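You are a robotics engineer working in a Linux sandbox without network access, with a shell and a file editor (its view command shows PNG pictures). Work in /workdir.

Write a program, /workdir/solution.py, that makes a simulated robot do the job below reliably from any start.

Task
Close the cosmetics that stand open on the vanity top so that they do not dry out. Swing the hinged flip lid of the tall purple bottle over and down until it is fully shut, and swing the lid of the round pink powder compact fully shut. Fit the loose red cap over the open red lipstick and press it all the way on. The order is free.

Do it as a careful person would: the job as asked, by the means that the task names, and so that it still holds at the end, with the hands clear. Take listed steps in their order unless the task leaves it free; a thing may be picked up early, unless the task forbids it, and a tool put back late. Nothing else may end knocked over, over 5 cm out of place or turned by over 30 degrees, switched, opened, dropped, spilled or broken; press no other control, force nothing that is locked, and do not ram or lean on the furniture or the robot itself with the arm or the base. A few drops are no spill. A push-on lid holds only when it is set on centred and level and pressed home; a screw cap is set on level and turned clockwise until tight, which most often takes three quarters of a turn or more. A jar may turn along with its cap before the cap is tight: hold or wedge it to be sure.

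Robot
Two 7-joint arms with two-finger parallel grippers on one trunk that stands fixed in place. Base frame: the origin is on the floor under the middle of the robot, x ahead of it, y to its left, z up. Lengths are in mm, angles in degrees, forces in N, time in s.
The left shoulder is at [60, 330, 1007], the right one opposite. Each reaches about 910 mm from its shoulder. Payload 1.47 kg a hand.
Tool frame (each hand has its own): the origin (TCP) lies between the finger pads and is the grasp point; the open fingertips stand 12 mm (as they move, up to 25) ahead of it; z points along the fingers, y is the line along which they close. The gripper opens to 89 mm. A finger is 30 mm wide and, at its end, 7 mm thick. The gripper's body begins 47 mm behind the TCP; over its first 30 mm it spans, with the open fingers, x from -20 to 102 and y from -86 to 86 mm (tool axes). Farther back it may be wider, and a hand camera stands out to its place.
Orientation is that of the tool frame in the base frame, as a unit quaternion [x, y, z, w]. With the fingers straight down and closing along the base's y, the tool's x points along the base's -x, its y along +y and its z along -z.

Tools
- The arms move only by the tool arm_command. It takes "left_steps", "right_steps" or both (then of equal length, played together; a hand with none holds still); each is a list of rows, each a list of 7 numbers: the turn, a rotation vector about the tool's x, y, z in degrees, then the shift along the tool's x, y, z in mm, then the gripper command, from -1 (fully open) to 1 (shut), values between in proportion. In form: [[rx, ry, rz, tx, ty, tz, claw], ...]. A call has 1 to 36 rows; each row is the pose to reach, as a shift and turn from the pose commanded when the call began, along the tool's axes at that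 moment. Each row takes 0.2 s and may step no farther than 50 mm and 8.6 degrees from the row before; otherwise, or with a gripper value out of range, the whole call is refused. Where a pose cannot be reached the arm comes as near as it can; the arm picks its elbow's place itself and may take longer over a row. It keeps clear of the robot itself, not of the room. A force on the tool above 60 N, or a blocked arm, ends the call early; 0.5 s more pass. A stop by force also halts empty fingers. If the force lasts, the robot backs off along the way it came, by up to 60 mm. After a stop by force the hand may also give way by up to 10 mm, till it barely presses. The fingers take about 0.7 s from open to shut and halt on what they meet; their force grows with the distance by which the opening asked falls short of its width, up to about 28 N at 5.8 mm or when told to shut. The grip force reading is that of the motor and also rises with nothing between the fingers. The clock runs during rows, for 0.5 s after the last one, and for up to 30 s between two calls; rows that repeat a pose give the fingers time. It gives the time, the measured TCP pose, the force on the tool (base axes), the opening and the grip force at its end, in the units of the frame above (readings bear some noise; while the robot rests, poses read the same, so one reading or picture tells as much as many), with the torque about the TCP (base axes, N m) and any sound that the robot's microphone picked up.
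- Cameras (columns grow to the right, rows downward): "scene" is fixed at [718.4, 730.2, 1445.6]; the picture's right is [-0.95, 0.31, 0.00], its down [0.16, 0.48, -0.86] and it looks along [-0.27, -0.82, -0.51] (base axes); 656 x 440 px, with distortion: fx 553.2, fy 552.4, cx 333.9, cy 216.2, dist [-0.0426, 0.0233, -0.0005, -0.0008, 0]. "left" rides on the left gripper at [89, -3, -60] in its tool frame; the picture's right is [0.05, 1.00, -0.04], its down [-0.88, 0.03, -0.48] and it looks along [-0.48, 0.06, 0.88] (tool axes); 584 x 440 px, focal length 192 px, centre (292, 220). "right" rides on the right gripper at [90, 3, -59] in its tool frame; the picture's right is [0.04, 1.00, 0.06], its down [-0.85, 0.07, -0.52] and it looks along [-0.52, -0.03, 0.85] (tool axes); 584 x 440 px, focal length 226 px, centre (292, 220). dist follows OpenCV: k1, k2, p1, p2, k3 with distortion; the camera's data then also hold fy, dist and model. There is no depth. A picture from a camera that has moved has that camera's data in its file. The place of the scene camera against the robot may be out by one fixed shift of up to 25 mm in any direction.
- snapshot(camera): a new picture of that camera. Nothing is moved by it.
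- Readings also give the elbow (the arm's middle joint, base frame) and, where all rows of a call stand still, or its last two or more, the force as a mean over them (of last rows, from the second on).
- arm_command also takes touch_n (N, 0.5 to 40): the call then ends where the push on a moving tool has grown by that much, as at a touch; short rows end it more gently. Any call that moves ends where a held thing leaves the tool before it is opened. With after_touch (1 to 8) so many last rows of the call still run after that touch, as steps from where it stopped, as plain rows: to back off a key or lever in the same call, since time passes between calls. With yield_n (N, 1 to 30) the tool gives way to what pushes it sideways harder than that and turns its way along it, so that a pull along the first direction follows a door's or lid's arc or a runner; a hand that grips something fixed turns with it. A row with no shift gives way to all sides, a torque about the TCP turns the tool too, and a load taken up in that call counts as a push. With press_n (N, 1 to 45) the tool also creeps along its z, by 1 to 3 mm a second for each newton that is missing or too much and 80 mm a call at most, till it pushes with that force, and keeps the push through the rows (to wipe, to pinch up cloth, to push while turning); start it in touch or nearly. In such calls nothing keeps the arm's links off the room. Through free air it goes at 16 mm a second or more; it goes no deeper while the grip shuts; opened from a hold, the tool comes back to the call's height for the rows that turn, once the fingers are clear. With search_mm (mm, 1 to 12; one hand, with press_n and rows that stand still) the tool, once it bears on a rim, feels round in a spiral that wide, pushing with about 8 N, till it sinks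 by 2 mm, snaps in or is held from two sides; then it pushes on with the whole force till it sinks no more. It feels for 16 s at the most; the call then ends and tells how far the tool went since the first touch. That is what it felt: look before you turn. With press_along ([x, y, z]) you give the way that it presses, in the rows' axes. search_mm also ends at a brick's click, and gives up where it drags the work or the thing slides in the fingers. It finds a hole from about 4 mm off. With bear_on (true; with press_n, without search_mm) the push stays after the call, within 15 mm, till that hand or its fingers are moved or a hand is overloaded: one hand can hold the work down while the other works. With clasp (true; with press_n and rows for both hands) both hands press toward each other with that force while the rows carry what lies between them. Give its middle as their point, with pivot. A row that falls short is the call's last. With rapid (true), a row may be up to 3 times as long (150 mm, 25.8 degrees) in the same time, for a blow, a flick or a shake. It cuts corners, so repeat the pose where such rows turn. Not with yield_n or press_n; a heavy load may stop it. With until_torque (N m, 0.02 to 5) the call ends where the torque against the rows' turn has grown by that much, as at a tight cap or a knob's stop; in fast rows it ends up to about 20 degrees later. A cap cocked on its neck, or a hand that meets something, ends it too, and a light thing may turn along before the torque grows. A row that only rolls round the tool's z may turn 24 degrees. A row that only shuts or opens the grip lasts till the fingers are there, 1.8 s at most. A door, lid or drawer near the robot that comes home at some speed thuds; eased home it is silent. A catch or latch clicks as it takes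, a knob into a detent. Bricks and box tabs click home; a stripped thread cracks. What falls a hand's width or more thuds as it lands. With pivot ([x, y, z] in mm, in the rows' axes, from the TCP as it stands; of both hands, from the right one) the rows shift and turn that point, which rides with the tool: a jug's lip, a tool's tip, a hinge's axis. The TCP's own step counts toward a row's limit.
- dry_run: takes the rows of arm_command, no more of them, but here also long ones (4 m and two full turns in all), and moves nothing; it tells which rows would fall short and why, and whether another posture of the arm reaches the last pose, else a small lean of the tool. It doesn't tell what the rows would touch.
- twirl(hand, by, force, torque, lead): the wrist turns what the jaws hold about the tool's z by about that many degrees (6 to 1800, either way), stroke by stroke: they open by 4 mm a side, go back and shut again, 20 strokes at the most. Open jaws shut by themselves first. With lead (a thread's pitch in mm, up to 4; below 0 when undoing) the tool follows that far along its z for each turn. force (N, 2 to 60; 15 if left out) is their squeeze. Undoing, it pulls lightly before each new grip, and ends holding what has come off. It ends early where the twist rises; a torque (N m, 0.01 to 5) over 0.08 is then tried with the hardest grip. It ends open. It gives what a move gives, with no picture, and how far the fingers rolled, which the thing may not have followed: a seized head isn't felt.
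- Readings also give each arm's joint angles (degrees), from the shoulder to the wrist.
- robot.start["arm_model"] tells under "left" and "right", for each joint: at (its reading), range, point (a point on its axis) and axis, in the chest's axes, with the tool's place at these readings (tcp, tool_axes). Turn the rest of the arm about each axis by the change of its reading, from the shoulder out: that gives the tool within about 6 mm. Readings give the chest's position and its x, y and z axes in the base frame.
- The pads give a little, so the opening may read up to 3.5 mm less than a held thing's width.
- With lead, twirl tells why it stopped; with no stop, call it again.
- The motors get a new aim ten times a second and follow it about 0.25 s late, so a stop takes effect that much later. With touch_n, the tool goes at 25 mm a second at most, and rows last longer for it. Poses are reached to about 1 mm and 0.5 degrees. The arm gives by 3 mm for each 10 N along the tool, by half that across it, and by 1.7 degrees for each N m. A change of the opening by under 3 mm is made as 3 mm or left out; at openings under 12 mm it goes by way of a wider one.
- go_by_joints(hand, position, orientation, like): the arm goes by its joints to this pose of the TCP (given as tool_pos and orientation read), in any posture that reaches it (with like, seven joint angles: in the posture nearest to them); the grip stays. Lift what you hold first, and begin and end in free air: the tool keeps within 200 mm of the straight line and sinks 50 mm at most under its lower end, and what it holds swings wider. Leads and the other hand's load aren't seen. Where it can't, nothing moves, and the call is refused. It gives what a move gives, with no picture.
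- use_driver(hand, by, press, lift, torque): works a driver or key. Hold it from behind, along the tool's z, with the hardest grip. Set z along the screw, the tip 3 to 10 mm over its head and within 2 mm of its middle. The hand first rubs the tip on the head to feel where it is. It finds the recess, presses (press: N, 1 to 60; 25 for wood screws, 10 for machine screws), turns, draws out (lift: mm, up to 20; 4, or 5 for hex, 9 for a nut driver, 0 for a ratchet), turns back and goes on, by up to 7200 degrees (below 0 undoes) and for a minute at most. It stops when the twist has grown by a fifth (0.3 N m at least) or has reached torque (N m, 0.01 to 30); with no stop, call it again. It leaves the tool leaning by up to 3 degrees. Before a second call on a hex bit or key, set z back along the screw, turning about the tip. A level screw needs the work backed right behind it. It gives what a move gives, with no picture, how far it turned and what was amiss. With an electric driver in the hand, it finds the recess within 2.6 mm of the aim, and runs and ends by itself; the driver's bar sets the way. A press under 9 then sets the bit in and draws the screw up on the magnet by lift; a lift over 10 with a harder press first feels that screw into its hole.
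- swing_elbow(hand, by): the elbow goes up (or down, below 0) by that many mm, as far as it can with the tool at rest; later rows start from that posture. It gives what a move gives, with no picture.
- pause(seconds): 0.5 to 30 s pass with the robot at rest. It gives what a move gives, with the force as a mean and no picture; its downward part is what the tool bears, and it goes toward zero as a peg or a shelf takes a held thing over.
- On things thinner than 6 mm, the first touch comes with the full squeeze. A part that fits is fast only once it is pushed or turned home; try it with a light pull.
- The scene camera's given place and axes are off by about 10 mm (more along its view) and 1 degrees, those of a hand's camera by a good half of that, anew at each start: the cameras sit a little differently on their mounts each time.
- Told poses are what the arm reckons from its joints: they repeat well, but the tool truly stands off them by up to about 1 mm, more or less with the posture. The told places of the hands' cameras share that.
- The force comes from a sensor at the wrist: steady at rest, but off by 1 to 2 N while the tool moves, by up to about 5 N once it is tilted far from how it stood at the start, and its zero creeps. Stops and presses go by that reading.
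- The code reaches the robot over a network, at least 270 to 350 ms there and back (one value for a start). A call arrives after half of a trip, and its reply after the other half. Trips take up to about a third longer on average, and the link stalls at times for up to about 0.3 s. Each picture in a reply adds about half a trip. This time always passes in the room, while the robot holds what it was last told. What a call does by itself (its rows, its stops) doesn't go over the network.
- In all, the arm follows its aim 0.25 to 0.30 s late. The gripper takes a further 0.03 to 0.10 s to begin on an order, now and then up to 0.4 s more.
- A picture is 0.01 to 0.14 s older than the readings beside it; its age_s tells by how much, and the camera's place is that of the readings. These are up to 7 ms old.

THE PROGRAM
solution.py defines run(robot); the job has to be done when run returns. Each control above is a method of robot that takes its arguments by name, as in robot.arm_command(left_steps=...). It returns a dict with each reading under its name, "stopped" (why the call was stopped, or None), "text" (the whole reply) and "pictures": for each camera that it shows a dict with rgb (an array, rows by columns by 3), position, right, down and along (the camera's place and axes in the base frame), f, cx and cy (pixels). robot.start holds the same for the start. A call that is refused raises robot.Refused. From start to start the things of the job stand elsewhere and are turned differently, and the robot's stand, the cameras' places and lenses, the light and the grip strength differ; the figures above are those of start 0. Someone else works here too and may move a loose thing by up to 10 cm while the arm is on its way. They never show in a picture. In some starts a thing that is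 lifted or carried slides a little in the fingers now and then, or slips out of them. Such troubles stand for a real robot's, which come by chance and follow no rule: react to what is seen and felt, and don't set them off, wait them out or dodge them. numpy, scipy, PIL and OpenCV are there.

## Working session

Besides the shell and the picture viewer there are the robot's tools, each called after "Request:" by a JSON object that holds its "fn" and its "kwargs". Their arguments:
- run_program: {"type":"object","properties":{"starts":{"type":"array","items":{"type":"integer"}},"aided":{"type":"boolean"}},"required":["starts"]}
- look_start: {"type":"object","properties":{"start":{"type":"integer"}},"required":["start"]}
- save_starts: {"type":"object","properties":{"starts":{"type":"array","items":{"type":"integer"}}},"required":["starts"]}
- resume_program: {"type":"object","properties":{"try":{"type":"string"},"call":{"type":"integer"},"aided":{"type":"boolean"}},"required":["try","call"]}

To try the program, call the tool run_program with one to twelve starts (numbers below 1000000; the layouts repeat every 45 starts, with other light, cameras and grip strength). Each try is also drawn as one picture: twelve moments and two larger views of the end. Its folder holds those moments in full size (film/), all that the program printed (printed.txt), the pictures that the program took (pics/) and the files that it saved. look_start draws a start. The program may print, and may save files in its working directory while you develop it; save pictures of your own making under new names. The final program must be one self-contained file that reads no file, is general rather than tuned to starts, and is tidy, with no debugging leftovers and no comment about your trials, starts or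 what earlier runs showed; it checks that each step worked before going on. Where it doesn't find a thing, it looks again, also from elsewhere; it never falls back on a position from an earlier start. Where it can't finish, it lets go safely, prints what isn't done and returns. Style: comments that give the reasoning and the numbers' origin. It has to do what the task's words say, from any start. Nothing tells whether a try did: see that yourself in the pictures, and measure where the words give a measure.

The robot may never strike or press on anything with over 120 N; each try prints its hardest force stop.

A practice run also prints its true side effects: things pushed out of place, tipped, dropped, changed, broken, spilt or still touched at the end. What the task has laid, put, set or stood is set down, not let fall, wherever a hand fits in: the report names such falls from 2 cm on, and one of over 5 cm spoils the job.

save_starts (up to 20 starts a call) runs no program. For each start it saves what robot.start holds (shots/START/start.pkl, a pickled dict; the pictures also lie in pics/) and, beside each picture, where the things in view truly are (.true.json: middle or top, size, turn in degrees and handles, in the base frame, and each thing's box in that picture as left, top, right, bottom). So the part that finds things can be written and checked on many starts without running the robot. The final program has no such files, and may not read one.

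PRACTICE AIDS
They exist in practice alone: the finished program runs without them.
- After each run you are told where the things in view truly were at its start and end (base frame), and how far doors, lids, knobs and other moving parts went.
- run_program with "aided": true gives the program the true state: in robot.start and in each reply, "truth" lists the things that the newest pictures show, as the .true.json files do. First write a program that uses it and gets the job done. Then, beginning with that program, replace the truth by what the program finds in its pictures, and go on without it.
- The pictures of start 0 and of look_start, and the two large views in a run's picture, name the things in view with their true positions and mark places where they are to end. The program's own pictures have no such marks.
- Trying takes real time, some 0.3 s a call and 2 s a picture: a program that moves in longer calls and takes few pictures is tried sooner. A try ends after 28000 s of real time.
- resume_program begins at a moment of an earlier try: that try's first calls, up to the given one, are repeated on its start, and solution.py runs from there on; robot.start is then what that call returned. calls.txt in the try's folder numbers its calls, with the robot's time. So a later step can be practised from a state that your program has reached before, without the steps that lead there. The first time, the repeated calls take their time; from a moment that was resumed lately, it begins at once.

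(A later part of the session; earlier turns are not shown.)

Request:
{"fn": "run_program", "kwargs": {"starts": [8,26], "aided": true}}

```text
start 8: the program ran to its end; ended at 67 s after 49 calls; force stops 0; side effects: none; picture: runs/007_start8/film.png
truly, at the start (base frame, mm): body mist flip lid middle [487.0, 657.0, 1013.0], turned to 119.2 degrees (shut 0.0, open 150.0); compact lid middle [321.0, 538.0, 870.0], turned to 94.2 degrees (shut 0.0, open 120.0); lipstick middle [468.0, 478.0, 855.0], turned 86.0 degrees; sink faucet lever middle [307.0, 920.0, 943.0], turned to -0.0 degrees (shut 0.0, open 30.0); face wash pump middle [508.0, 740.0, 980.0], slid to -0.0 (shut 0.0, open 14.0); hand soap pump middle [537.0, 867.0, 1037.0], slid to -0.0 (shut 0.0, open 14.0); sink drain rod middle [359.0, 978.0, 894.0], slid to -0.0 (shut 0.0, open 16.0); mouth rinse cap middle [265.0, 1109.0, 1033.0], turned -106.0 degrees; body mist bottle middle [509.0, 640.0, 911.0], turned 53.0 degrees; powder compact middle [325.0, 494.0, 827.0], turned 5.0 degrees
truly, at the end (base frame, mm): body mist flip lid middle [487.0, 657.0, 1013.0], turned to 119.2 degrees (shut 0.0, open 150.0); compact lid middle [321.0, 538.0, 870.0], turned to 94.2 degrees (shut 0.0, open 120.0); lipstick middle [468.0, 478.0, 855.0], turned 86.0 degrees; powder compact middle [325.0, 494.0, 827.0], turned 5.0 degrees; body mist bottle middle [509.0, 640.0, 911.0], turned 53.0 degrees; lipstick cap middle [447.0, 391.0, 844.0], turned 177.0 degrees; face wash pump middle [508.0, 740.0, 980.0], slid to -0.0 (shut 0.0, open 14.0); face wash pump bottle middle [516.0, 741.0, 886.0], turned -82.0 degrees; far vanity top drawer middle [486.0, 563.0, 690.0], slid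 to 0.0 (shut 0.0, open 379.0); hand towel middle [651.0, 504.0, 965.0], its own corners [[709.0, 607.0, 809.0], [559.0, 412.0, 833.0], [597.0, 409.0, 812.0], [747.0, 601.0, 845.0]], 11% lying open; sink faucet lever middle [307.0, 920.0, 943.0], turned to -0.0 degrees (shut 0.0, open 30.0); sink stopper middle [214.0, 814.0, 717.0], slid to 0.0 (shut 0.0, open 16.0); hand soap pump middle [537.0, 867.0, 1037.0], slid to -0.0 (shut 0.0, open 14.0); hand soap pump bottle middle [542.0, 873.0, 914.0], turned -45.0 degrees; daily lotion pump middle [665.0, 758.0, 1024.0], slid to -0.0 (shut 0.0, open 14.0); daily lotion pump bottle middle [671.0, 764.0, 908.0], turned -45.0 degrees
truly, parts that move: body mist flip lid turns from 0 (shut) to 150 (open) degrees: 119.2 at the start, 119.2 to 119.2 on the way, 119.2 at the end; compact lid turns from 0 (shut) to 120 (open) degrees: 94.2 at the start, 94.2 to 94.2 on the way, 94.2 at the end; sink faucet lever turns from 0 (shut) to 30 (open) degrees: -0 at the start, -0 to -0 on the way, -0 at the end; face wash pump slides from 0 (shut) to 14 (open) mm: -0 at the start, -0 to -0 on the way, -0 at the end; hand soap pump slides from 0 (shut) to 14 (open) mm: -0 at the start, -0 to -0 on the way, -0 at the end; sink drain rod slides from 0 (shut) to 16 (open) mm: -0 at the start, -0 to -0 on the way, -0 at the end; daily lotion pump slides from 0 (shut) to 14 (open) mm: -0 at the start, -0 to -0 on the way, -0 at the end; far vanity top drawer slides from 0 (shut) to 379 (open) mm: 0 at the start, 0 to 0 on the way, 0 at the end
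CRASH Traceback (most recent call last):
  File "solution.py", line 1176, in run
    try: _run(Spy(robot))
         ~~~~^^^^^^^^^^^^
  File "solution.py", line 1103, in run
    step()
    ~~~~^^
  File "solution.py", line 1016, in close_compact
    self.swing_by_pinch(compact)
    ~~~~~~~~~~~~~~~~~~~^^^^^^^^^
  File "solution.py", line 999, in swing_by_pinch
    self.confirm(compact)
    ~~~~~~~~~~~~^^^^^^^^^
  File "solution.py", line 912, in confirm
    twin = copy.deepcopy(thing)
           ^^^^
NameError: name 'copy' is not defined. Did you forget to import 'copy'?

start 26: the program ran to its end; ended at 63 s after 46 calls; force stops 0; side effects: none; picture: runs/007_start26/film.png
truly, at the start (base frame, mm): body mist flip lid middle [767.0, 21.0, 1014.0], turned to 130.0 degrees (shut 0.0, open 150.0); compact lid middle [672.0, 45.0, 870.0], turned to 104.8 degrees (shut 0.0, open 120.0); lipstick middle [740.0, -169.0, 859.0], turned 67.0 degrees; lipstick cap middle [582.0, -56.0, 848.0], turned -179.0 degrees
truly, at the end (base frame, mm): body mist flip lid middle [767.0, 21.0, 1014.0], turned to 130.0 degrees (shut 0.0, open 150.0); compact lid middle [672.0, 45.0, 870.0], turned to 104.8 degrees (shut 0.0, open 120.0); lipstick middle [740.0, -169.0, 859.0], turned 67.0 degrees; powder compact middle [632.0, 16.0, 831.0], turned -55.0 degrees; body mist bottle middle [774.0, -9.0, 915.0], turned 14.0 degrees; lipstick cap middle [582.0, -56.0, 848.0], turned -179.0 degrees; face wash pump middle [846.0, -45.0, 984.0], slid to -0.0 (shut 0.0, open 14.0); face wash pump bottle middle [850.0, -52.0, 890.0], turned -147.0 degrees; far vanity top drawer middle [725.0, -69.0, 694.0], slid to 0.0 (shut 0.0, open 379.0); hand soap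 pump bottle middle [956.0, 43.0, 918.0], turned -71.0 degrees; sink stopper middle [776.0, 297.0, 721.0], slid to 0.0 (shut 0.0, open 16.0); hand towel middle [771.0, -238.0, 969.0], its own corners [[888.0, -227.0, 812.0], [642.0, -215.0, 836.0], [662.0, -248.0, 816.0], [905.0, -262.0, 848.0]], 11% lying open; daily lotion pump bottle middle [981.0, -110.0, 912.0], turned -105.0 degrees; daily lotion pump middle [973.0, -108.0, 1028.0], slid to -0.0 (shut 0.0, open 14.0)
truly, parts that move: body mist flip lid turns from 0 (shut) to 150 (open) degrees: 130 at the start, 130 to 130 on the way, 130 at the end; compact lid turns from 0 (shut) to 120 (open) degrees: 104.8 at the start, 104.8 to 104.8 on the way, 104.8 at the end; face wash pump slides from 0 (shut) to 14 (open) mm: -0 at the start, -0 to -0 on the way, -0 at the end; hand soap pump slides from 0 (shut) to 14 (open) mm: -0 at the start, -0 to -0 on the way, -0 at the end; far vanity top drawer slides from 0 (shut) to 379 (open) mm: 0 at the start, 0 to 0 on the way, 0 at the end; sink faucet lever turns from 0 (shut) to 30 (open) degrees: -0 at the start, -0 to -0 on the way, -0 at the end; daily lotion pump slides from 0 (shut) to 14 (open) mm: -0 at the start, -0 to -0 on the way, -0 at the end; sink drain rod slides from 0 (shut) to 16 (open) mm: -0 at the start, -0 to -0 on the way, -0 at the end
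CRASH Traceback (most recent call last):
  File "solution.py", line 1176, in run
    try: _run(Spy(robot))
         ~~~~^^^^^^^^^^^^
  File "solution.py", line 1103, in run
    step()
    ~~~~^^
  File "solution.py", line 1016, in close_compact
    self.swing_by_pinch(compact)
    ~~~~~~~~~~~~~~~~~~~^^^^^^^^^
  File "solution.py", line 999, in swing_by_pinch
    self.confirm(compact)
    ~~~~~~~~~~~~^^^^^^^^^
  File "solution.py", line 912, in confirm
    twin = copy.deepcopy(thing)
           ^^^^
NameError: name 'copy' is not defined. Did you forget to import 'copy'?
```

```bash
cd /workdir && ls -la . src dev && wc -l src/* dev/* && cat build.sh ed.py
```

```text
.:
total 160
drwxr-xr-x  9 agent agent  4096 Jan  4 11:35 .
drwxr-xr-x 22 root  root   4096 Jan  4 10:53 ..
-rw-r--r--  1 agent agent   124 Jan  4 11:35 build.sh
drwxr-xr-x  2 agent agent  4096 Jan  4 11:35 dev
-rw-r--r--  1 agent agent   290 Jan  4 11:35 ed.py
-rw-r--r--  1 agent agent  1316 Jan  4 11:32 lib.py
-rw-r--r--  1 agent agent   614 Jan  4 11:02 mont.py
drwxr-xr-x  2 agent agent  4096 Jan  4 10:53 pics
-rw-r--r--  1 agent agent   151 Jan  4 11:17 pr.sh
drwxr-xr-x 19 agent agent  4096 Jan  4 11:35 runs
drwxr-xr-x 34 agent agent  4096 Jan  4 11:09 shots
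-rw-r--r--  1 agent agent   337 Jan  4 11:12 showlog.py
-rw-r--r--  1 agent agent 57735 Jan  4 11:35 solution.py
drwxr-xr-x  2 agent agent  4096 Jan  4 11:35 src
drwxr-xr-x  3 agent agent  4096 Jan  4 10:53 start0
-rw-r--r--  1 agent agent   885 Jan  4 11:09 summ.py
-rw-r--r--  1 agent agent  1127 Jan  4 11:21 t1.py
-rw-r--r--  1 agent agent   979 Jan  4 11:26 t2.py
-rw-r--r--  1 agent agent  2514 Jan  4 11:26 t3.py
-rw-r--r--  1 agent agent  1384 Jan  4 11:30 t4.py
-rw-r--r--  1 agent agent  1747 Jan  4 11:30 t5.py
-rw-r--r--  1 agent agent   922 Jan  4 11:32 t6.py
-rw-r--r--  1 agent agent   743 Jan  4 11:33 t7.py
drwxr-xr-x  2 agent agent  4096 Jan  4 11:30 v
-rw-r--r--  1 agent agent   551 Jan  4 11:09 z.py

dev:
total 36
drwxr-xr-x 2 agent agent 4096 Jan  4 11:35 .
drwxr-xr-x 9 agent agent 4096 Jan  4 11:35 ..
-rw-r--r-- 1 agent agent 2927 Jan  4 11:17 base.py
-rw-r--r-- 1 agent agent 1307 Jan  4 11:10 e1.py
-rw-r--r-- 1 agent agent 2980 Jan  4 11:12 e2.py
-rw-r--r-- 1 agent agent 3653 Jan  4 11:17 e3.py
-rw-r--r-- 1 agent agent  783 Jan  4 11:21 e4.py
-rw-r--r-- 1 agent agent 4194 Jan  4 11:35 harness.py

src:
total 68
drwxr-xr-x 2 agent agent  4096 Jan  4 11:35 .
drwxr-xr-x 9 agent agent  4096 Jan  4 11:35 ..
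-rw-r--r-- 1 agent agent  4171 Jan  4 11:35 a_geometry.py
-rw-r--r-- 1 agent agent 24428 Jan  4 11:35 b_vision.py
-rw-r--r-- 1 agent agent  6423 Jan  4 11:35 c_motion.py
-rw-r--r-- 1 agent agent 18519 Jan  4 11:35 d_job.py
  121 src/a_geometry.py
  484 src/b_vision.py
  138 src/c_motion.py
  365 src/d_job.py
   54 dev/base.py
   22 dev/e1.py
   57 dev/e2.py
   68 dev/e3.py
   15 dev/e4.py
   73 dev/harness.py
 1397 total
cd /workdir; cat src/*.py > solution.py; for f in "$@"; do cat dev/$f.py >> solution.py; done; python3 -c "import solution"
def sub(f,a,b):
    s=open(f).read(); assert s.count(a)==1,(f,s.count(a),a[:60]); open(f,'w').write(s.replace(a,b))
def between(f,a,b,new):
    s=open(f).read(); assert s.count(a)==1,(f,s.count(a),a[:60]); i=s.index(a); j=s.index(b,i+1) if b else len(s); open(f,'w').write(s[:i]+new+s[j:])
```

```bash
cd /workdir && cat src/a_geometry.py src/b_vision.py
```

```text
"""Close the flip-lid bottle, the powder compact and the lipstick on the vanity top.

The left arm does all the work, since the towel rack bars the right one's way. Its hand
camera finds the vanity and the things on it: simple solid models are fitted to their
outlines in pictures from several sides. Every move is first checked against these models.

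Lengths are in mm, angles in degrees and forces in N, in the base frame unless said otherwise.
"""
import functools
import itertools

import cv2
import numpy as np
from scipy.optimize import least_squares, minimize
from scipy.spatial.transform import Rotation

UP = np.array([0.0, 0.0, 1.0])


class Setback(Exception):
    """A step did not work out; it may be tried again after a fresh look."""


# ---------------------------------------------------------------- geometry

def unit(v):
    return v / np.linalg.norm(v, axis=-1, keepdims=True)


def sin(degrees):
    return np.sin(np.radians(degrees))


def cos(degrees):
    return np.cos(np.radians(degrees))


def level(heading):
    """The level unit vector with this heading."""
    return np.array([cos(heading), sin(heading), 0.0])


def heading_of(v):
    return np.degrees(np.arctan2(v[1], v[0]))


def wrap(degrees):
    return (degrees + 180) % 360 - 180


def rotation(vector):
    """The matrix of a rotation vector given in degrees."""
    return cv2.Rodrigues(np.radians(np.asarray(vector, float)))[0]


def turn_between(axes, other):
    """The rotation vector, in the first frame's own axes, that leads to the other frame."""
    return Rotation.from_matrix(axes.T @ other).as_rotvec(degrees=True)


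def tool_axes(heading, tilt, roll=0.0):
    """Fingers tilted from straight down toward a heading; without roll the camera is on top."""
    z = level(heading) * sin(tilt) - UP * cos(tilt)
    x = level(heading) * cos(tilt) + UP * sin(tilt)
    return np.column_stack([x, np.cross(z, x), z]) @ rotation(UP * roll)


def shifted(pose, by):
    """A pose is a pair of a position and a matrix whose columns are the tool's axes."""
    return pose[0] + by, pose[1]


def subdivide(poses, step, turn):
    """The path after its first pose, in straight steps no longer than step and turn."""
    out = []
    for (p0, r0), (p1, r1) in zip(poses, poses[1:]):
        spin = turn_between(r0, r1)
        n = int(max(np.linalg.norm(p1 - p0) / step, np.linalg.norm(spin) / turn)) + 1
        out += [(p0 + (p1 - p0) * k / n, r0 @ rotation(spin * k / n)) for k in range(1, n + 1)]
    return out


def rings(*profile):
    """Points round the z axis, one circle for each (radius, height)."""
    a = np.arange(0, 360, 10)
    return np.vstack([np.c_[r * cos(a), r * sin(a), np.full(len(a), z)] for r, z in profile])


def corners(*box):
    """The corners of a box given as its x, y and z ranges."""
    return np.array(list(itertools.product(*box)), float)


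# ---------------------------------------------------------------- the hand's shape

FULL_OPENING = 89.0
TIP = 24.5  # the fingertips' lead over the TCP when nearly shut


def hand_boxes(opening):
    """Boxes in tool axes that enclose the hand: the given sizes, the rest read off pictures."""
    half = opening / 2
    # The fingers swing on 55 mm links, so they draw back from 25 to 12 mm as they open.
    tip = np.sqrt(55 ** 2 - (half - 8.5) ** 2) - 30
    one_side = [
        ((-15, 15), (half, half + 7), (tip - 14, tip)),  # fingertip
        ((-15, 15), (half, half + 12), (tip - 38, tip - 14)),  # finger
        ((-15, 15), (half + 2, half + 22), (tip - 54, tip - 38)),  # finger's root
        ((-15, 15), (half + 5, half + 35), (tip - 72, tip - 54)),  # inner link
        ((-9, 9), (35, 62 + 0.54 * half), (-95, tip - 68)),  # outer link
    ]
    other_side = [(x, (-y[1], -y[0]), z) for x, y, z in one_side]
    return one_side + other_side + [
        ((-20, 20), (-50, 50), (-77, -47)),  # body, front
        ((-33, 33), (-50, 50), (-150, -77)),  # body, back
        ((-60, -30), (-20, 20), (-117, -76)),  # box under the body
        ((76, 114), (-19, 19), (-92, -52)),  # camera, with the play of its mount
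        ((35, 80), (-6, 6), (-115, -75)),  # camera's bracket
    ]


# ---------------------------------------------------------------- pictures

def sample(image, pixels):
    """The image's values at fractional pixels of any shape; zero outside the picture."""
    flat = pixels.reshape(-1, 2).astype(np.float32)
    block = np.resize(flat, (len(flat) // 256 + 1, 256, 2))  # remap limits a map's sides
    values = cv2.remap(image, block, None, cv2.INTER_LINEAR)
    return values.reshape(-1, *image.shape[2:])[:len(flat)].reshape(pixels.shape[:-1] + image.shape[2:])


def colour_maps(rgb):
    """How well each pixel suits each thing's colour, from -1 (not) to 1 (surely).

    Log ratios of the channels don't depend on brightness. They are taken against the
    picture's bright parts, the sink and the marble, which removes the colour cast. White and
    tan both have a magenta value near 0; the compact has 0.25 to 0.6, the bottle about 1.
    """
    r, g, b = np.moveaxis(np.log(cv2.GaussianBlur(rgb, (0, 0), 0.7) + 8), -1, 0)
    unclipped = rgb.max(-1) < 248
    bright = unclipped & (g >= np.percentile(g[unclipped], 70))
    red, blue = r - g, b - g
    magenta = red + 0.85 * blue
    magenta -= np.median(magenta[bright])
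    red -= np.percentile(red[bright], 20)
    blue -= np.percentile(blue[bright], 80)
    margins = {
        "purple": [(blue - 0.2) / 0.1, (red - 0.05) / 0.1, (blue - red + 0.05) / 0.1],
        "pink": [(magenta - 0.1) / 0.06, (0.9 - red) / 0.15, (red - blue) / 0.06, (r - np.log(70)) / 0.2],
        "red": [(magenta - 0.25) / 0.12, (red - 0.3) / 0.1, (0.45 * red - blue) / 0.1],
        "deep red": [(magenta - 0.5) / 0.2, (red - 0.7) / 0.2, (0.45 * red - blue) / 0.1],
    }
    return {name: np.clip(np.min(m, 0), -1, 1).astype(np.float32) for name, m in margins.items()}


class View:
    """One picture of the hand camera, with the place it was taken from."""

    def __init__(self, picture, pose, opening, mount):
        self.rgb = picture["rgb"].astype(np.float32)
        self.f = picture["f"]
        self.centre = np.array([picture["cx"], picture["cy"]]) - 0.5  # in array indices
        told = np.column_stack([picture["right"], picture["down"], picture["along"]])
        self.told = np.array(picture["position"], float), Rotation.from_matrix(told).as_matrix()
        self.pose = pose
        self.set_mount(mount)
        self.free = self.beside_hand(opening)
        self.colours = colour_maps(self.rgb)
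        # The blue channel best tells white sink from tan marble, and marble from floor.
        self.light = self.rgb[..., 2] / float(np.percentile(self.rgb[..., 2], 95) + 1)

    def set_mount(self, mount):
        """Correct the told place by a turn and a shift in the camera's own axes."""
        self.origin = self.told[0] + self.told[1] @ mount[3:]
        self.axes = self.told[1] @ rotation(mount[:3])

    def project(self, points):
        local = (points - self.origin) @ self.axes
        return local[..., :2] / np.maximum(local[..., 2:], 5.0) * self.f + self.centre

    def hull(self, points):
        """The outline of a convex solid: its pixels and the indices of the points on it."""
        pixels = self.project(points)
        order = cv2.convexHull(pixels.astype(np.float32), returnPoints=False)[:, 0]
        return pixels[order], order

    def paint(self, image, points, value, corner=0):
        outline = np.round((self.hull(points)[0] - corner) * 16).astype(np.int32)
        cv2.fillConvexPoly(image, outline, value, shift=4)

    def beside_hand(self, opening):
        """1 where the picture shows the room, 0 on the black fingers and the white body."""
        position, axes = self.pose
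        boxes = [corners(*box) @ axes.T + position for box in hand_boxes(opening)]
        hand = np.zeros(self.rgb.shape[:2], np.uint8)
        for box in boxes[:10]:
            self.paint(hand, box, 1)
        hand = cv2.dilate(hand, np.ones((25, 25), np.uint8)) & (self.rgb.max(-1) < 62)
        self.paint(hand, boxes[10], 1)
        return 1 - cv2.dilate(hand, np.ones((5, 5), np.uint8)).astype(np.float32)


class Camera:
    """Takes the pictures and learns from them how the camera truly sits on its mount.

    Two rays to the same feature of the room must meet. The mount's error is the turn and
    shift that makes them do so over all pairs of pictures.
    """

    def __init__(self, arm):
        self.arm = arm
        self.mount = np.zeros(6)
        self.views, self.features, self.pairs = [], [], []
        self.sift = cv2.SIFT_create(1200, contrastThreshold=0.015)

    def look(self):
        self.arm.settle()
        picture = self.arm.robot.snapshot(camera="left")["pictures"]["left"]
        return self.add(View(picture, self.arm.pose, self.arm.opening, self.mount))

    def add(self, view):
        # Twenty pictures pin the mount down as well as the arm's own precision allows.
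        if len(self.views) < 20 and self.match(view) and self.pairs:
            spread = np.array([0.6, 0.6, 0.6, 6, 6, 6])  # the stated error of a hand camera
            self.mount = least_squares(lambda m: np.r_[self.misses(m, self.pairs) / 0.3, m / spread / 2],
                                       self.mount, loss="cauchy", x_scale=spread, max_nfev=20).x
            for each in self.views:
                each.set_mount(self.mount)
        return view

    def match(self, view):
        """Pair this picture's features with those of the last few; False if it has too few."""
        grey = cv2.cvtColor(view.rgb.astype(np.uint8), cv2.COLOR_RGB2GRAY)
        points, looks = self.sift.detectAndCompute(grey, view.free.astype(np.uint8))
        if len(points) < 20:
            return False
        pixels = np.array([p.pt for p in points]) - 0.25  # SIFT's upscaling shifts them so
        rays = np.c_[(pixels - view.centre) / view.f, np.ones(len(pixels))]
        looks = np.sqrt(looks / looks.sum(1, keepdims=True))
        for old, (old_rays, old_looks) in zip(self.views[-5:], self.features[-5:]):
            unlike = np.sqrt(np.maximum(2 - 2 * looks @ old_looks.T, 0))
            best, second = np.partition(unlike, 1, axis=1)[:, :2].T
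            a, b = rays[best < 0.8 * second], old_rays[unlike.argmin(1)[best < 0.8 * second]]
            if np.linalg.norm(view.origin - old.origin) > 20 and len(a):
                # What stays put in the picture belongs to the hand.
                good = (abs(self.misses(self.mount, [(view, a, old, b)])) < 6) & (abs(a - b).max(1) > 0.02)
                self.pairs.append((view, a[good], old, b[good]))
        self.views.append(view)
        self.features.append((rays, looks))
        return True

    @staticmethod
    def misses(mount, pairs):
        """By how many pixels paired rays miss each other (the Sampson distance)."""
        out = []
        for one, a, two, b in pairs:
            one.set_mount(mount)
            two.set_mount(mount)
            essential = one.axes.T @ np.cross(two.origin - one.origin, two.axes.T).T
            line_a, line_b = b @ essential.T, a @ essential
            slope = np.linalg.norm(np.c_[line_a[:, :2], line_b[:, :2]], axis=1)
            out.append(one.f * (a * line_a).sum(1) / slope)
        return np.concatenate(out)


# ---------------------------------------------------------------- the vanity

class Vanity:
    """The vanity top, found by its front and right edges and by the rim of its sink.

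    Its own axes start at the front right corner: x to the back, y to the left, z up. The
    furniture's sizes were measured in pictures.
    """
    DEPTH, WIDTH = 549, 934
    SINK, SINK_RADII = np.array([263, 493]), np.array([205, 262])

    def __init__(self, x, y, z, yaw):
        self.origin, self.yaw, self.axes = np.array([x, y, z]), yaw, rotation(UP * yaw)

    def to_base(self, points):
        return np.asarray(points) @ self.axes.T + self.origin

    def from_base(self, points):
        return (points - self.origin) @ self.axes

    @classmethod
    def edge_pairs(cls, gap):
        """Points that far to the lighter and to the darker side of the top's edges."""
        a = np.arange(0, 360, 5)
        circle = np.c_[cos(a), sin(a)]
        front, right = np.arange(10, 800, 12), np.arange(10, 400, 8)
        points = np.vstack([cls.SINK + cls.SINK_RADII * circle, np.c_[0 * front, front], np.c_[right, 0 * right]])
        lighter = np.vstack([-unit(circle / cls.SINK_RADII), [[1, 0]] * len(front), [[0, 1]] * len(right)])
        return np.pad([points + gap * lighter, points - gap * lighter], ((0, 0), (0, 0), (0, 1)))

    @classmethod
    def find(cls, views):
        """Slide the outline over plan views at all counter heights, then refine; None if absent."""
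        cell, half = 10, 85
        x, y = np.meshgrid(np.arange(-400, 1400, cell), np.arange(-800, 1700, cell), indexing="ij")
        best = (-np.inf, None)
        for z in range(760, 901, 20):
            plan = np.dstack([x, y, np.full(x.shape, z)])
            pixels = [v.project(plan) for v in views]
            seen = np.array([sample(v.free, p) for v, p in zip(views, pixels)])
            light = np.array([np.maximum(sample(v.light, p), 0.25) for v, p in zip(views, pixels)])
            light = ((seen * light).sum(0) + 0.005) / (seen.sum(0) + 0.01)
            for yaw in range(-90, 91, 3):
                cells = np.round(cls.edge_pairs(12) @ rotation(UP * yaw).T / cell).astype(int) + half
                kernel = np.zeros((2 * half + 1,) * 2, np.float32)
                np.add.at(kernel, (cells[..., 0], cells[..., 1]), [[1], [-1]])
                score = cv2.filter2D(light, -1, kernel, borderType=cv2.BORDER_REPLICATE)
                if score.max() > best[0]:
                    best = score.max(), [x.flat[score.argmax()], y.flat[score.argmax()], z, yaw]
        vanity = cls(*best[1]).refined(views)
        return vanity if vanity.contrast(views, 6) > 0.3 else None

    def contrast(self, views, gap):
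        """Near 1 if the pictures are lighter on the right side of every edge, near 0 by chance."""
        points, total, count = self.to_base(self.edge_pairs(gap)), 0, 50
        for view in views:
            pixels = view.project(points)
            seen, (lighter, darker) = sample(view.free, pixels).min(0), sample(view.light, pixels)
            total, count = total + seen @ np.tanh((lighter - darker) / 0.2), count + seen.sum()
        return total / count

    def refined(self, views, height=None):
        """The best fit close by, at the given height if that is known."""
        def placed(p):
            return Vanity(p[0], p[1], p[2] if height is None else height, p[3])

        place = np.r_[self.origin, self.yaw]
        for gap in (12, 6, 3):
            simplex = place + gap * np.vstack([np.zeros(4), np.diag([1, 1, 1, 0.15])])
            place = minimize(lambda p: -placed(p).contrast(views, gap), place, method="Nelder-Mead",
                             options={"initial_simplex": simplex, "xatol": 0.2, "maxfev": 200}).x
        return placed(place)

    def solids(self):
        """The top and what stands round the work, as (middle, axes, half sizes, corner radius)."""
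        boxes = [
            ((0, self.DEPTH), (0, self.WIDTH), (-800, 0)),  # the vanity
            ((88, 126), (-59, -21), (-800, 352)),  # towel rack, front post
            ((448, 486), (-59, -21), (-800, 352)),  # towel rack, back post
            ((126, 448), (-62, -17), (-800, 292)),  # towel
            ((275, self.DEPTH), (125, 265), (0, 172)),  # room for the short pump bottle
            ((360, self.DEPTH), (40, 350), (0, 230)),  # room for the tall pump bottles
            ((290, self.DEPTH), (410, 580), (0, 150)),  # tap
            ((330, self.DEPTH), (600, self.WIDTH), (0, 450)),  # vase, tumbler and bottles
            ((self.DEPTH - 20, 800), (-300, 1200), (0, 1200)),  # mirror and wall
        ]
        return [(self.to_base(np.mean(b, 1)), self.axes, np.ptp(b, axis=1) / 2, 0) for b in boxes] + [
            (self.to_base([*self.SINK, 0]), self.axes, np.r_[self.SINK_RADII, 12], 205)]  # sink's rim


# ---------------------------------------------------------------- the things

def inside(outline, pixels, margin=0.0):
    """Which pixels lie in a convex outline that is grown by the margin."""
    side = np.roll(outline, -1, 0) - outline
    outward = unit(side[:, ::-1] * [1, -1] + 1e-9)
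    return (pixels @ outward.T - (outline * outward).sum(1)).max(1) < margin


class Thing:
    """A model made of convex parts, each in the thing's colour or not, and its fitted state.

    The state is the foot's x, y and z, a heading, an angle (of the lid, or of leaning) and a
    size in percent over the sizes below, which were measured in close pictures.
    """
    name = colour = search_colour = None
    SPREAD = np.array([20, 20, 3, 20, 20, 2.0])  # how far a fit may plausibly change the state

    def __init__(self, foot, heading=0.0, angle=0.0, size=0.0):
        self.state = np.array([*foot, heading, angle, size], float)

    foot = property(lambda self: self.state[:3].copy())
    heading = property(lambda self: self.state[3])
    angle = property(lambda self: self.state[4])
    scale = property(lambda self: 1 + self.state[5] / 100)

    def shape(self, angle):
        """The parts in the thing's own axes, as (points, has the thing's colour)."""
        raise NotImplementedError

    def parts(self, state=None):
        state = self.state if state is None else state
        axes = rotation(UP * state[3]) * (1 + state[5] / 100)
        return [(points @ axes.T + state[:3], coloured) for points, coloured in self.shape(state[4])]

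    def solid(self, middle, half_sizes, lean=0.0):
        """A box with fully rounded upright corners, which serves for cylinders too."""
        half_sizes = np.array(half_sizes) * self.scale
        return middle, rotation(UP * self.heading) @ rotation([0, lean, 0]), half_sizes, min(half_sizes[:2])

    @staticmethod
    def far_to_near(parts, view):
        return np.argsort([-np.linalg.norm(points.mean(0) - view.origin) for points, _ in parts])

    def evidence(self, view, others=()):
        """The colour map's values wherever this picture should show the thing's colour."""
        parts = self.parts()
        pixels = view.project(np.vstack([points for points, _ in parts]))
        low = np.maximum(pixels.min(0), 0).astype(int)
        high = np.minimum(pixels.max(0) + 2, view.free.shape[::-1]).astype(int)
        if (high <= low).any():
            return np.zeros(0)
        mask = np.zeros((high - low)[::-1], np.uint8)
        for k in self.far_to_near(parts, view):
            view.paint(mask, parts[k][0], int(parts[k][1]), low)
        for other in others:
            for points, _ in other.parts():
                view.paint(mask, points, 0, low)
        window = np.s_[low[1]:high[1], low[0]:high[0]]
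        return view.colours[self.colour][window][mask * view.free[window] > 0]

    def score(self, views):
        """The area in square mm by which right colour outweighs wrong, over all pictures."""
        return sum(self.evidence(v).sum() * (np.linalg.norm(v.origin - self.foot) / v.f) ** 2 for v in views)

    def borders(self, view, others):
        """Spots where the picture should show the colour end: each lies between two of the
        model's points, by a share, and has a normal that points away from the colour."""
        parts = self.parts()
        first = np.cumsum([0] + [len(points) for points, _ in parts])
        hulls = [view.hull(points) for points, _ in parts]
        foreign = [view.hull(points)[0] for other in others for points, _ in other.parts()]
        order, out = list(self.far_to_near(parts, view)), []
        for rank, k in enumerate(order):
            outline, index = hulls[k]
            side = np.roll(outline, -1, 0) - outline
            run = np.r_[0, np.cumsum(np.linalg.norm(side, axis=1))]
            spots = np.interp(np.arange(0, run[-1], max(1.5, run[-1] / 80)), run, np.arange(len(run)))
            edge = np.minimum(spots.astype(int), len(side) - 1)
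            share = spots - edge
            pixels, normals = outline[edge] + side[edge] * share[:, None], unit(side[edge, ::-1] * [1, -1] + 1e-9)
            behind = np.zeros(len(pixels), bool)
            for j in order[:rank]:
                behind[inside(hulls[j][0], pixels + 1.5 * normals)] = parts[j][1]
            keep = (behind != parts[k][1]) & (sample(view.free, pixels + normals) > 0.99)
            for cover in [hulls[j][0] for j in order[rank + 1:]] + foreign:
                keep &= ~inside(cover, pixels, 1.5)
            ends = first[k] + np.c_[index[edge], np.roll(index, -1)[edge]]
            out.append((ends[keep], share[keep], normals[keep] * (1 if parts[k][1] else -1)))
        return [np.concatenate(column) for column in zip(*out)]

    def measure(self, view, pixels, normals, reach):
        """How far along each normal the colour truly ends, and where it clearly does."""
        along = np.arange(-reach - 2, reach + 2.1, 0.5)
        line = pixels[:, None] + normals[:, None] * along[:, None]
        suits = sample(view.colours[self.colour], line)
        drop = sum(suits[:, 4 - k:len(along) - 4 - k] - suits[:, 4 + k:len(along) - 4 + k] for k in (1, 2, 3, 4)) / 4
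        rough = along[4:-4][(drop - 0.3 * abs(along[4:-4]) / reach).argmax(1)]
        # Colour is blurrier than brightness, so the steepest change close by gives the exact spot.
        change = np.linalg.norm(np.gradient(sample(view.rgb, line), axis=1), axis=2)
        weight = change ** 3 * np.exp(-((along - rough[:, None]) / 2) ** 4) + 1e-9
        return weight @ along / weight.sum(1), drop.max(1) > 0.6

    def fit(self, views, others=(), spread=None, reaches=(6, 4, 2, 2)):
        """Move the model's outlines onto the pictures'; gives the share that then agrees."""
        spread = self.SPREAD if spread is None else np.maximum(spread, 1e-4)
        start, change = self.state.copy(), np.zeros(7)

        def pixels_of(points, view, ends, share):
            pair = view.project(points[ends])
            return pair[:, 0] + (pair[:, 1] - pair[:, 0]) * share[:, None]

        def errors(change):
            # The seventh unknown, in half pixels, takes up what blur adds all round an outline.
            points = np.vstack([p for p, _ in self.parts(start + change[:6] * spread)])
            return np.concatenate([((pixels_of(points, view, ends, share) - seen) * normals).sum(1)
                                   for view, ends, share, normals, seen in marks]) + change[6] / 2

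        for reach in reaches:
            marks, expected = [], 0
            points = np.vstack([p for p, _ in self.parts()])
            for view in views:
                ends, share, normals = self.borders(view, others)
                if len(ends):
                    pixels = pixels_of(points, view, ends, share)
                    offset, clear = self.measure(view, pixels, normals, reach)
                    seen = pixels + normals * offset[:, None]
                    marks.append((view, ends[clear], share[clear], normals[clear], seen[clear]))
                    expected += len(ends)
            if expected < 10:
                return 0.0
            change = least_squares(lambda c: np.r_[errors(c), c * 0.3], change, loss="cauchy",
                                   f_scale=reach / 5, max_nfev=15).x
            self.state = start + change[:6] * spread
        self.debug = marks, errors(change), change[6] / 2
        return (abs(errors(change)) < 1.2).sum() / expected

    @classmethod
    def guesses(cls, foot):
        """The states worth trying at a spot where the colour was seen."""
        return [cls(foot)]

    @classmethod
    def candidates(cls, views, vanity, count):
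        """Rough models at the spots of the top above which the pictures show this colour."""
        x, y = np.meshgrid(np.arange(0, vanity.DEPTH - 30, 4), np.arange(0, vanity.WIDTH, 4))
        feet = vanity.to_base(np.dstack([x, y, 0 * x]))
        votes = cls.votes(lambda height: sum(
            sample(np.maximum(v.colours[cls.search_colour], 0) * v.free, v.project(feet + UP * height)) for v in views))
        out = []
        while len(out) < count and votes.max() > 0.2 * len(views):
            foot = feet.reshape(-1, 3)[votes.argmax()]
            votes[np.linalg.norm(feet - foot, axis=2) < 22] = 0
            out.append(max(cls.guesses(foot), key=lambda guess: guess.score(views)))
        return out


class Lidded(Thing):
    """A thing with a round lid. Its heading points from its middle to the hinge."""
    HINGE = RADIUS = LENGTH = THICKNESS = HALF_BODY = ANGLES = BODY = LID = None

    def shape(self, angle):
        swing = rotation([0, angle, 0])
        return self.BODY + [((points - self.HINGE) @ swing.T + self.HINGE, c) for points, c in self.LID]

    def lid_frame(self, angle):
        """The hinge's place, the way from it along the lid, and the lid's outer normal."""
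        back = level(self.heading)
        hinge = self.foot + (back * self.HINGE[0] + UP * self.HINGE[2]) * self.scale
        return hinge, UP * sin(angle) - back * cos(angle), back * sin(angle) + UP * cos(angle)

    def solids(self):
        """The body and the lid."""
        hinge, along, normal = self.lid_frame(self.angle)
        middle = hinge + (along * self.LENGTH + normal * self.THICKNESS) / 2 * self.scale
        return [self.solid(self.foot + UP * self.HALF_BODY[2] * self.scale, self.HALF_BODY),
                self.solid(middle, (self.LENGTH / 2, self.RADIUS, self.THICKNESS / 2), self.angle)]

    @classmethod
    def guesses(cls, foot):
        return [cls(foot, heading, angle) for heading in range(0, 360, 12) for angle in cls.ANGLES]


class Bottle(Lidded):
    name, colour, search_colour = "bottle", "purple", "purple"
    HINGE, HALF_BODY = np.array([16, 0, 178]), (23, 37, 89)
    RADIUS, LENGTH, THICKNESS = 15.5, 37, 6.5  # the lid; its length takes in the thumb tab
    ANGLES = (0, 40, 80, 115, 135)
    BODY = [(np.vstack([rings((36, 2), (36, 135)) * [0.625, 1, 1], rings((14, 160))]), True),
            (rings((15, 160), (15, 178)), True)]
    LID = [(rings((15.5, 179), (15.5, 184.5)), True), (corners((-21, -14), (-5, 5), (181, 184.5)), True)]

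    @staticmethod
    def votes(seen_at):
        return cv2.GaussianBlur(seen_at(10) + seen_at(140) + 2 * seen_at(170), (0, 0), 2) / 4


class Compact(Lidded):
    name, colour, search_colour = "compact", "pink", "pink"
    HINGE, HALF_BODY = np.array([36.3, 0, 11]), (36, 36, 5)
    RADIUS, LENGTH, THICKNESS = 36, 72, 7.5
    ANGLES = (0, 25, 50, 75, 95, 112)
    SPREAD = np.array([20, 20, 3, 20, 20, 6.0])
    BODY = [(rings((34, 0), (36, 3), (36, 10)), True), (rings((30, 10.2)), False)]  # pan, powder
    LID = [(rings((36, 11), (36, 16), (34, 18.5)), True), (rings((30, 10.8)), False)]  # shell, mirror

    @staticmethod
    def votes(seen_at):
        radius = 4 * np.hypot(*np.mgrid[-12:13, -12:13])
        rim, around = abs(radius - 33) < 3.5, abs(radius - 45) < 3.5
        return cv2.filter2D(seen_at(10), -1, rim / rim.sum() - 0.5 * around / around.sum())


class Lipstick(Thing):
    name, colour, search_colour = "lipstick", "red", "deep red"
    RADIUS, SHOULDER, SLEEVE, HEIGHT = 10.5, 29, 46, 66
    PARTS = [(rings((RADIUS, 0), (RADIUS, SHOULDER)), True), (rings((6.5, SHOULDER), (6.5, SLEEVE)), False),
             (rings((5, SLEEVE), (4.5, 56), (3, 63), (1, HEIGHT)), True)]

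    def shape(self, angle):
        return self.PARTS

    def solids(self):
        return [self.solid(self.foot + UP * top / 2 * self.scale, (radius, radius, top / 2))
                for radius, top in ((self.RADIUS, self.SHOULDER), (6.5, self.HEIGHT))]

    @staticmethod
    def votes(seen_at):
        return cv2.GaussianBlur(seen_at(8) + seen_at(16), (0, 0), 1.2) / 2


class Cap(Thing):
    """The lipstick's cap. Its foot is the middle of its mouth; it leans toward its heading."""
    name, colour, search_colour = "cap", "red", "deep red"
    RADIUS, HEIGHT = 10.3, 44
    TUBE = rings((RADIUS, 0), (RADIUS, HEIGHT))
    votes = staticmethod(Lipstick.votes)

    def shape(self, angle):
        return [(self.TUBE @ rotation([0, angle, 0]).T, True)]

    @property
    def axis(self):
        return level(self.heading) * sin(self.angle) + UP * cos(self.angle)

    def solids(self):
        half = self.HEIGHT / 2
        return [self.solid(self.foot + self.axis * half, (self.RADIUS, self.RADIUS, half), self.angle)]
```

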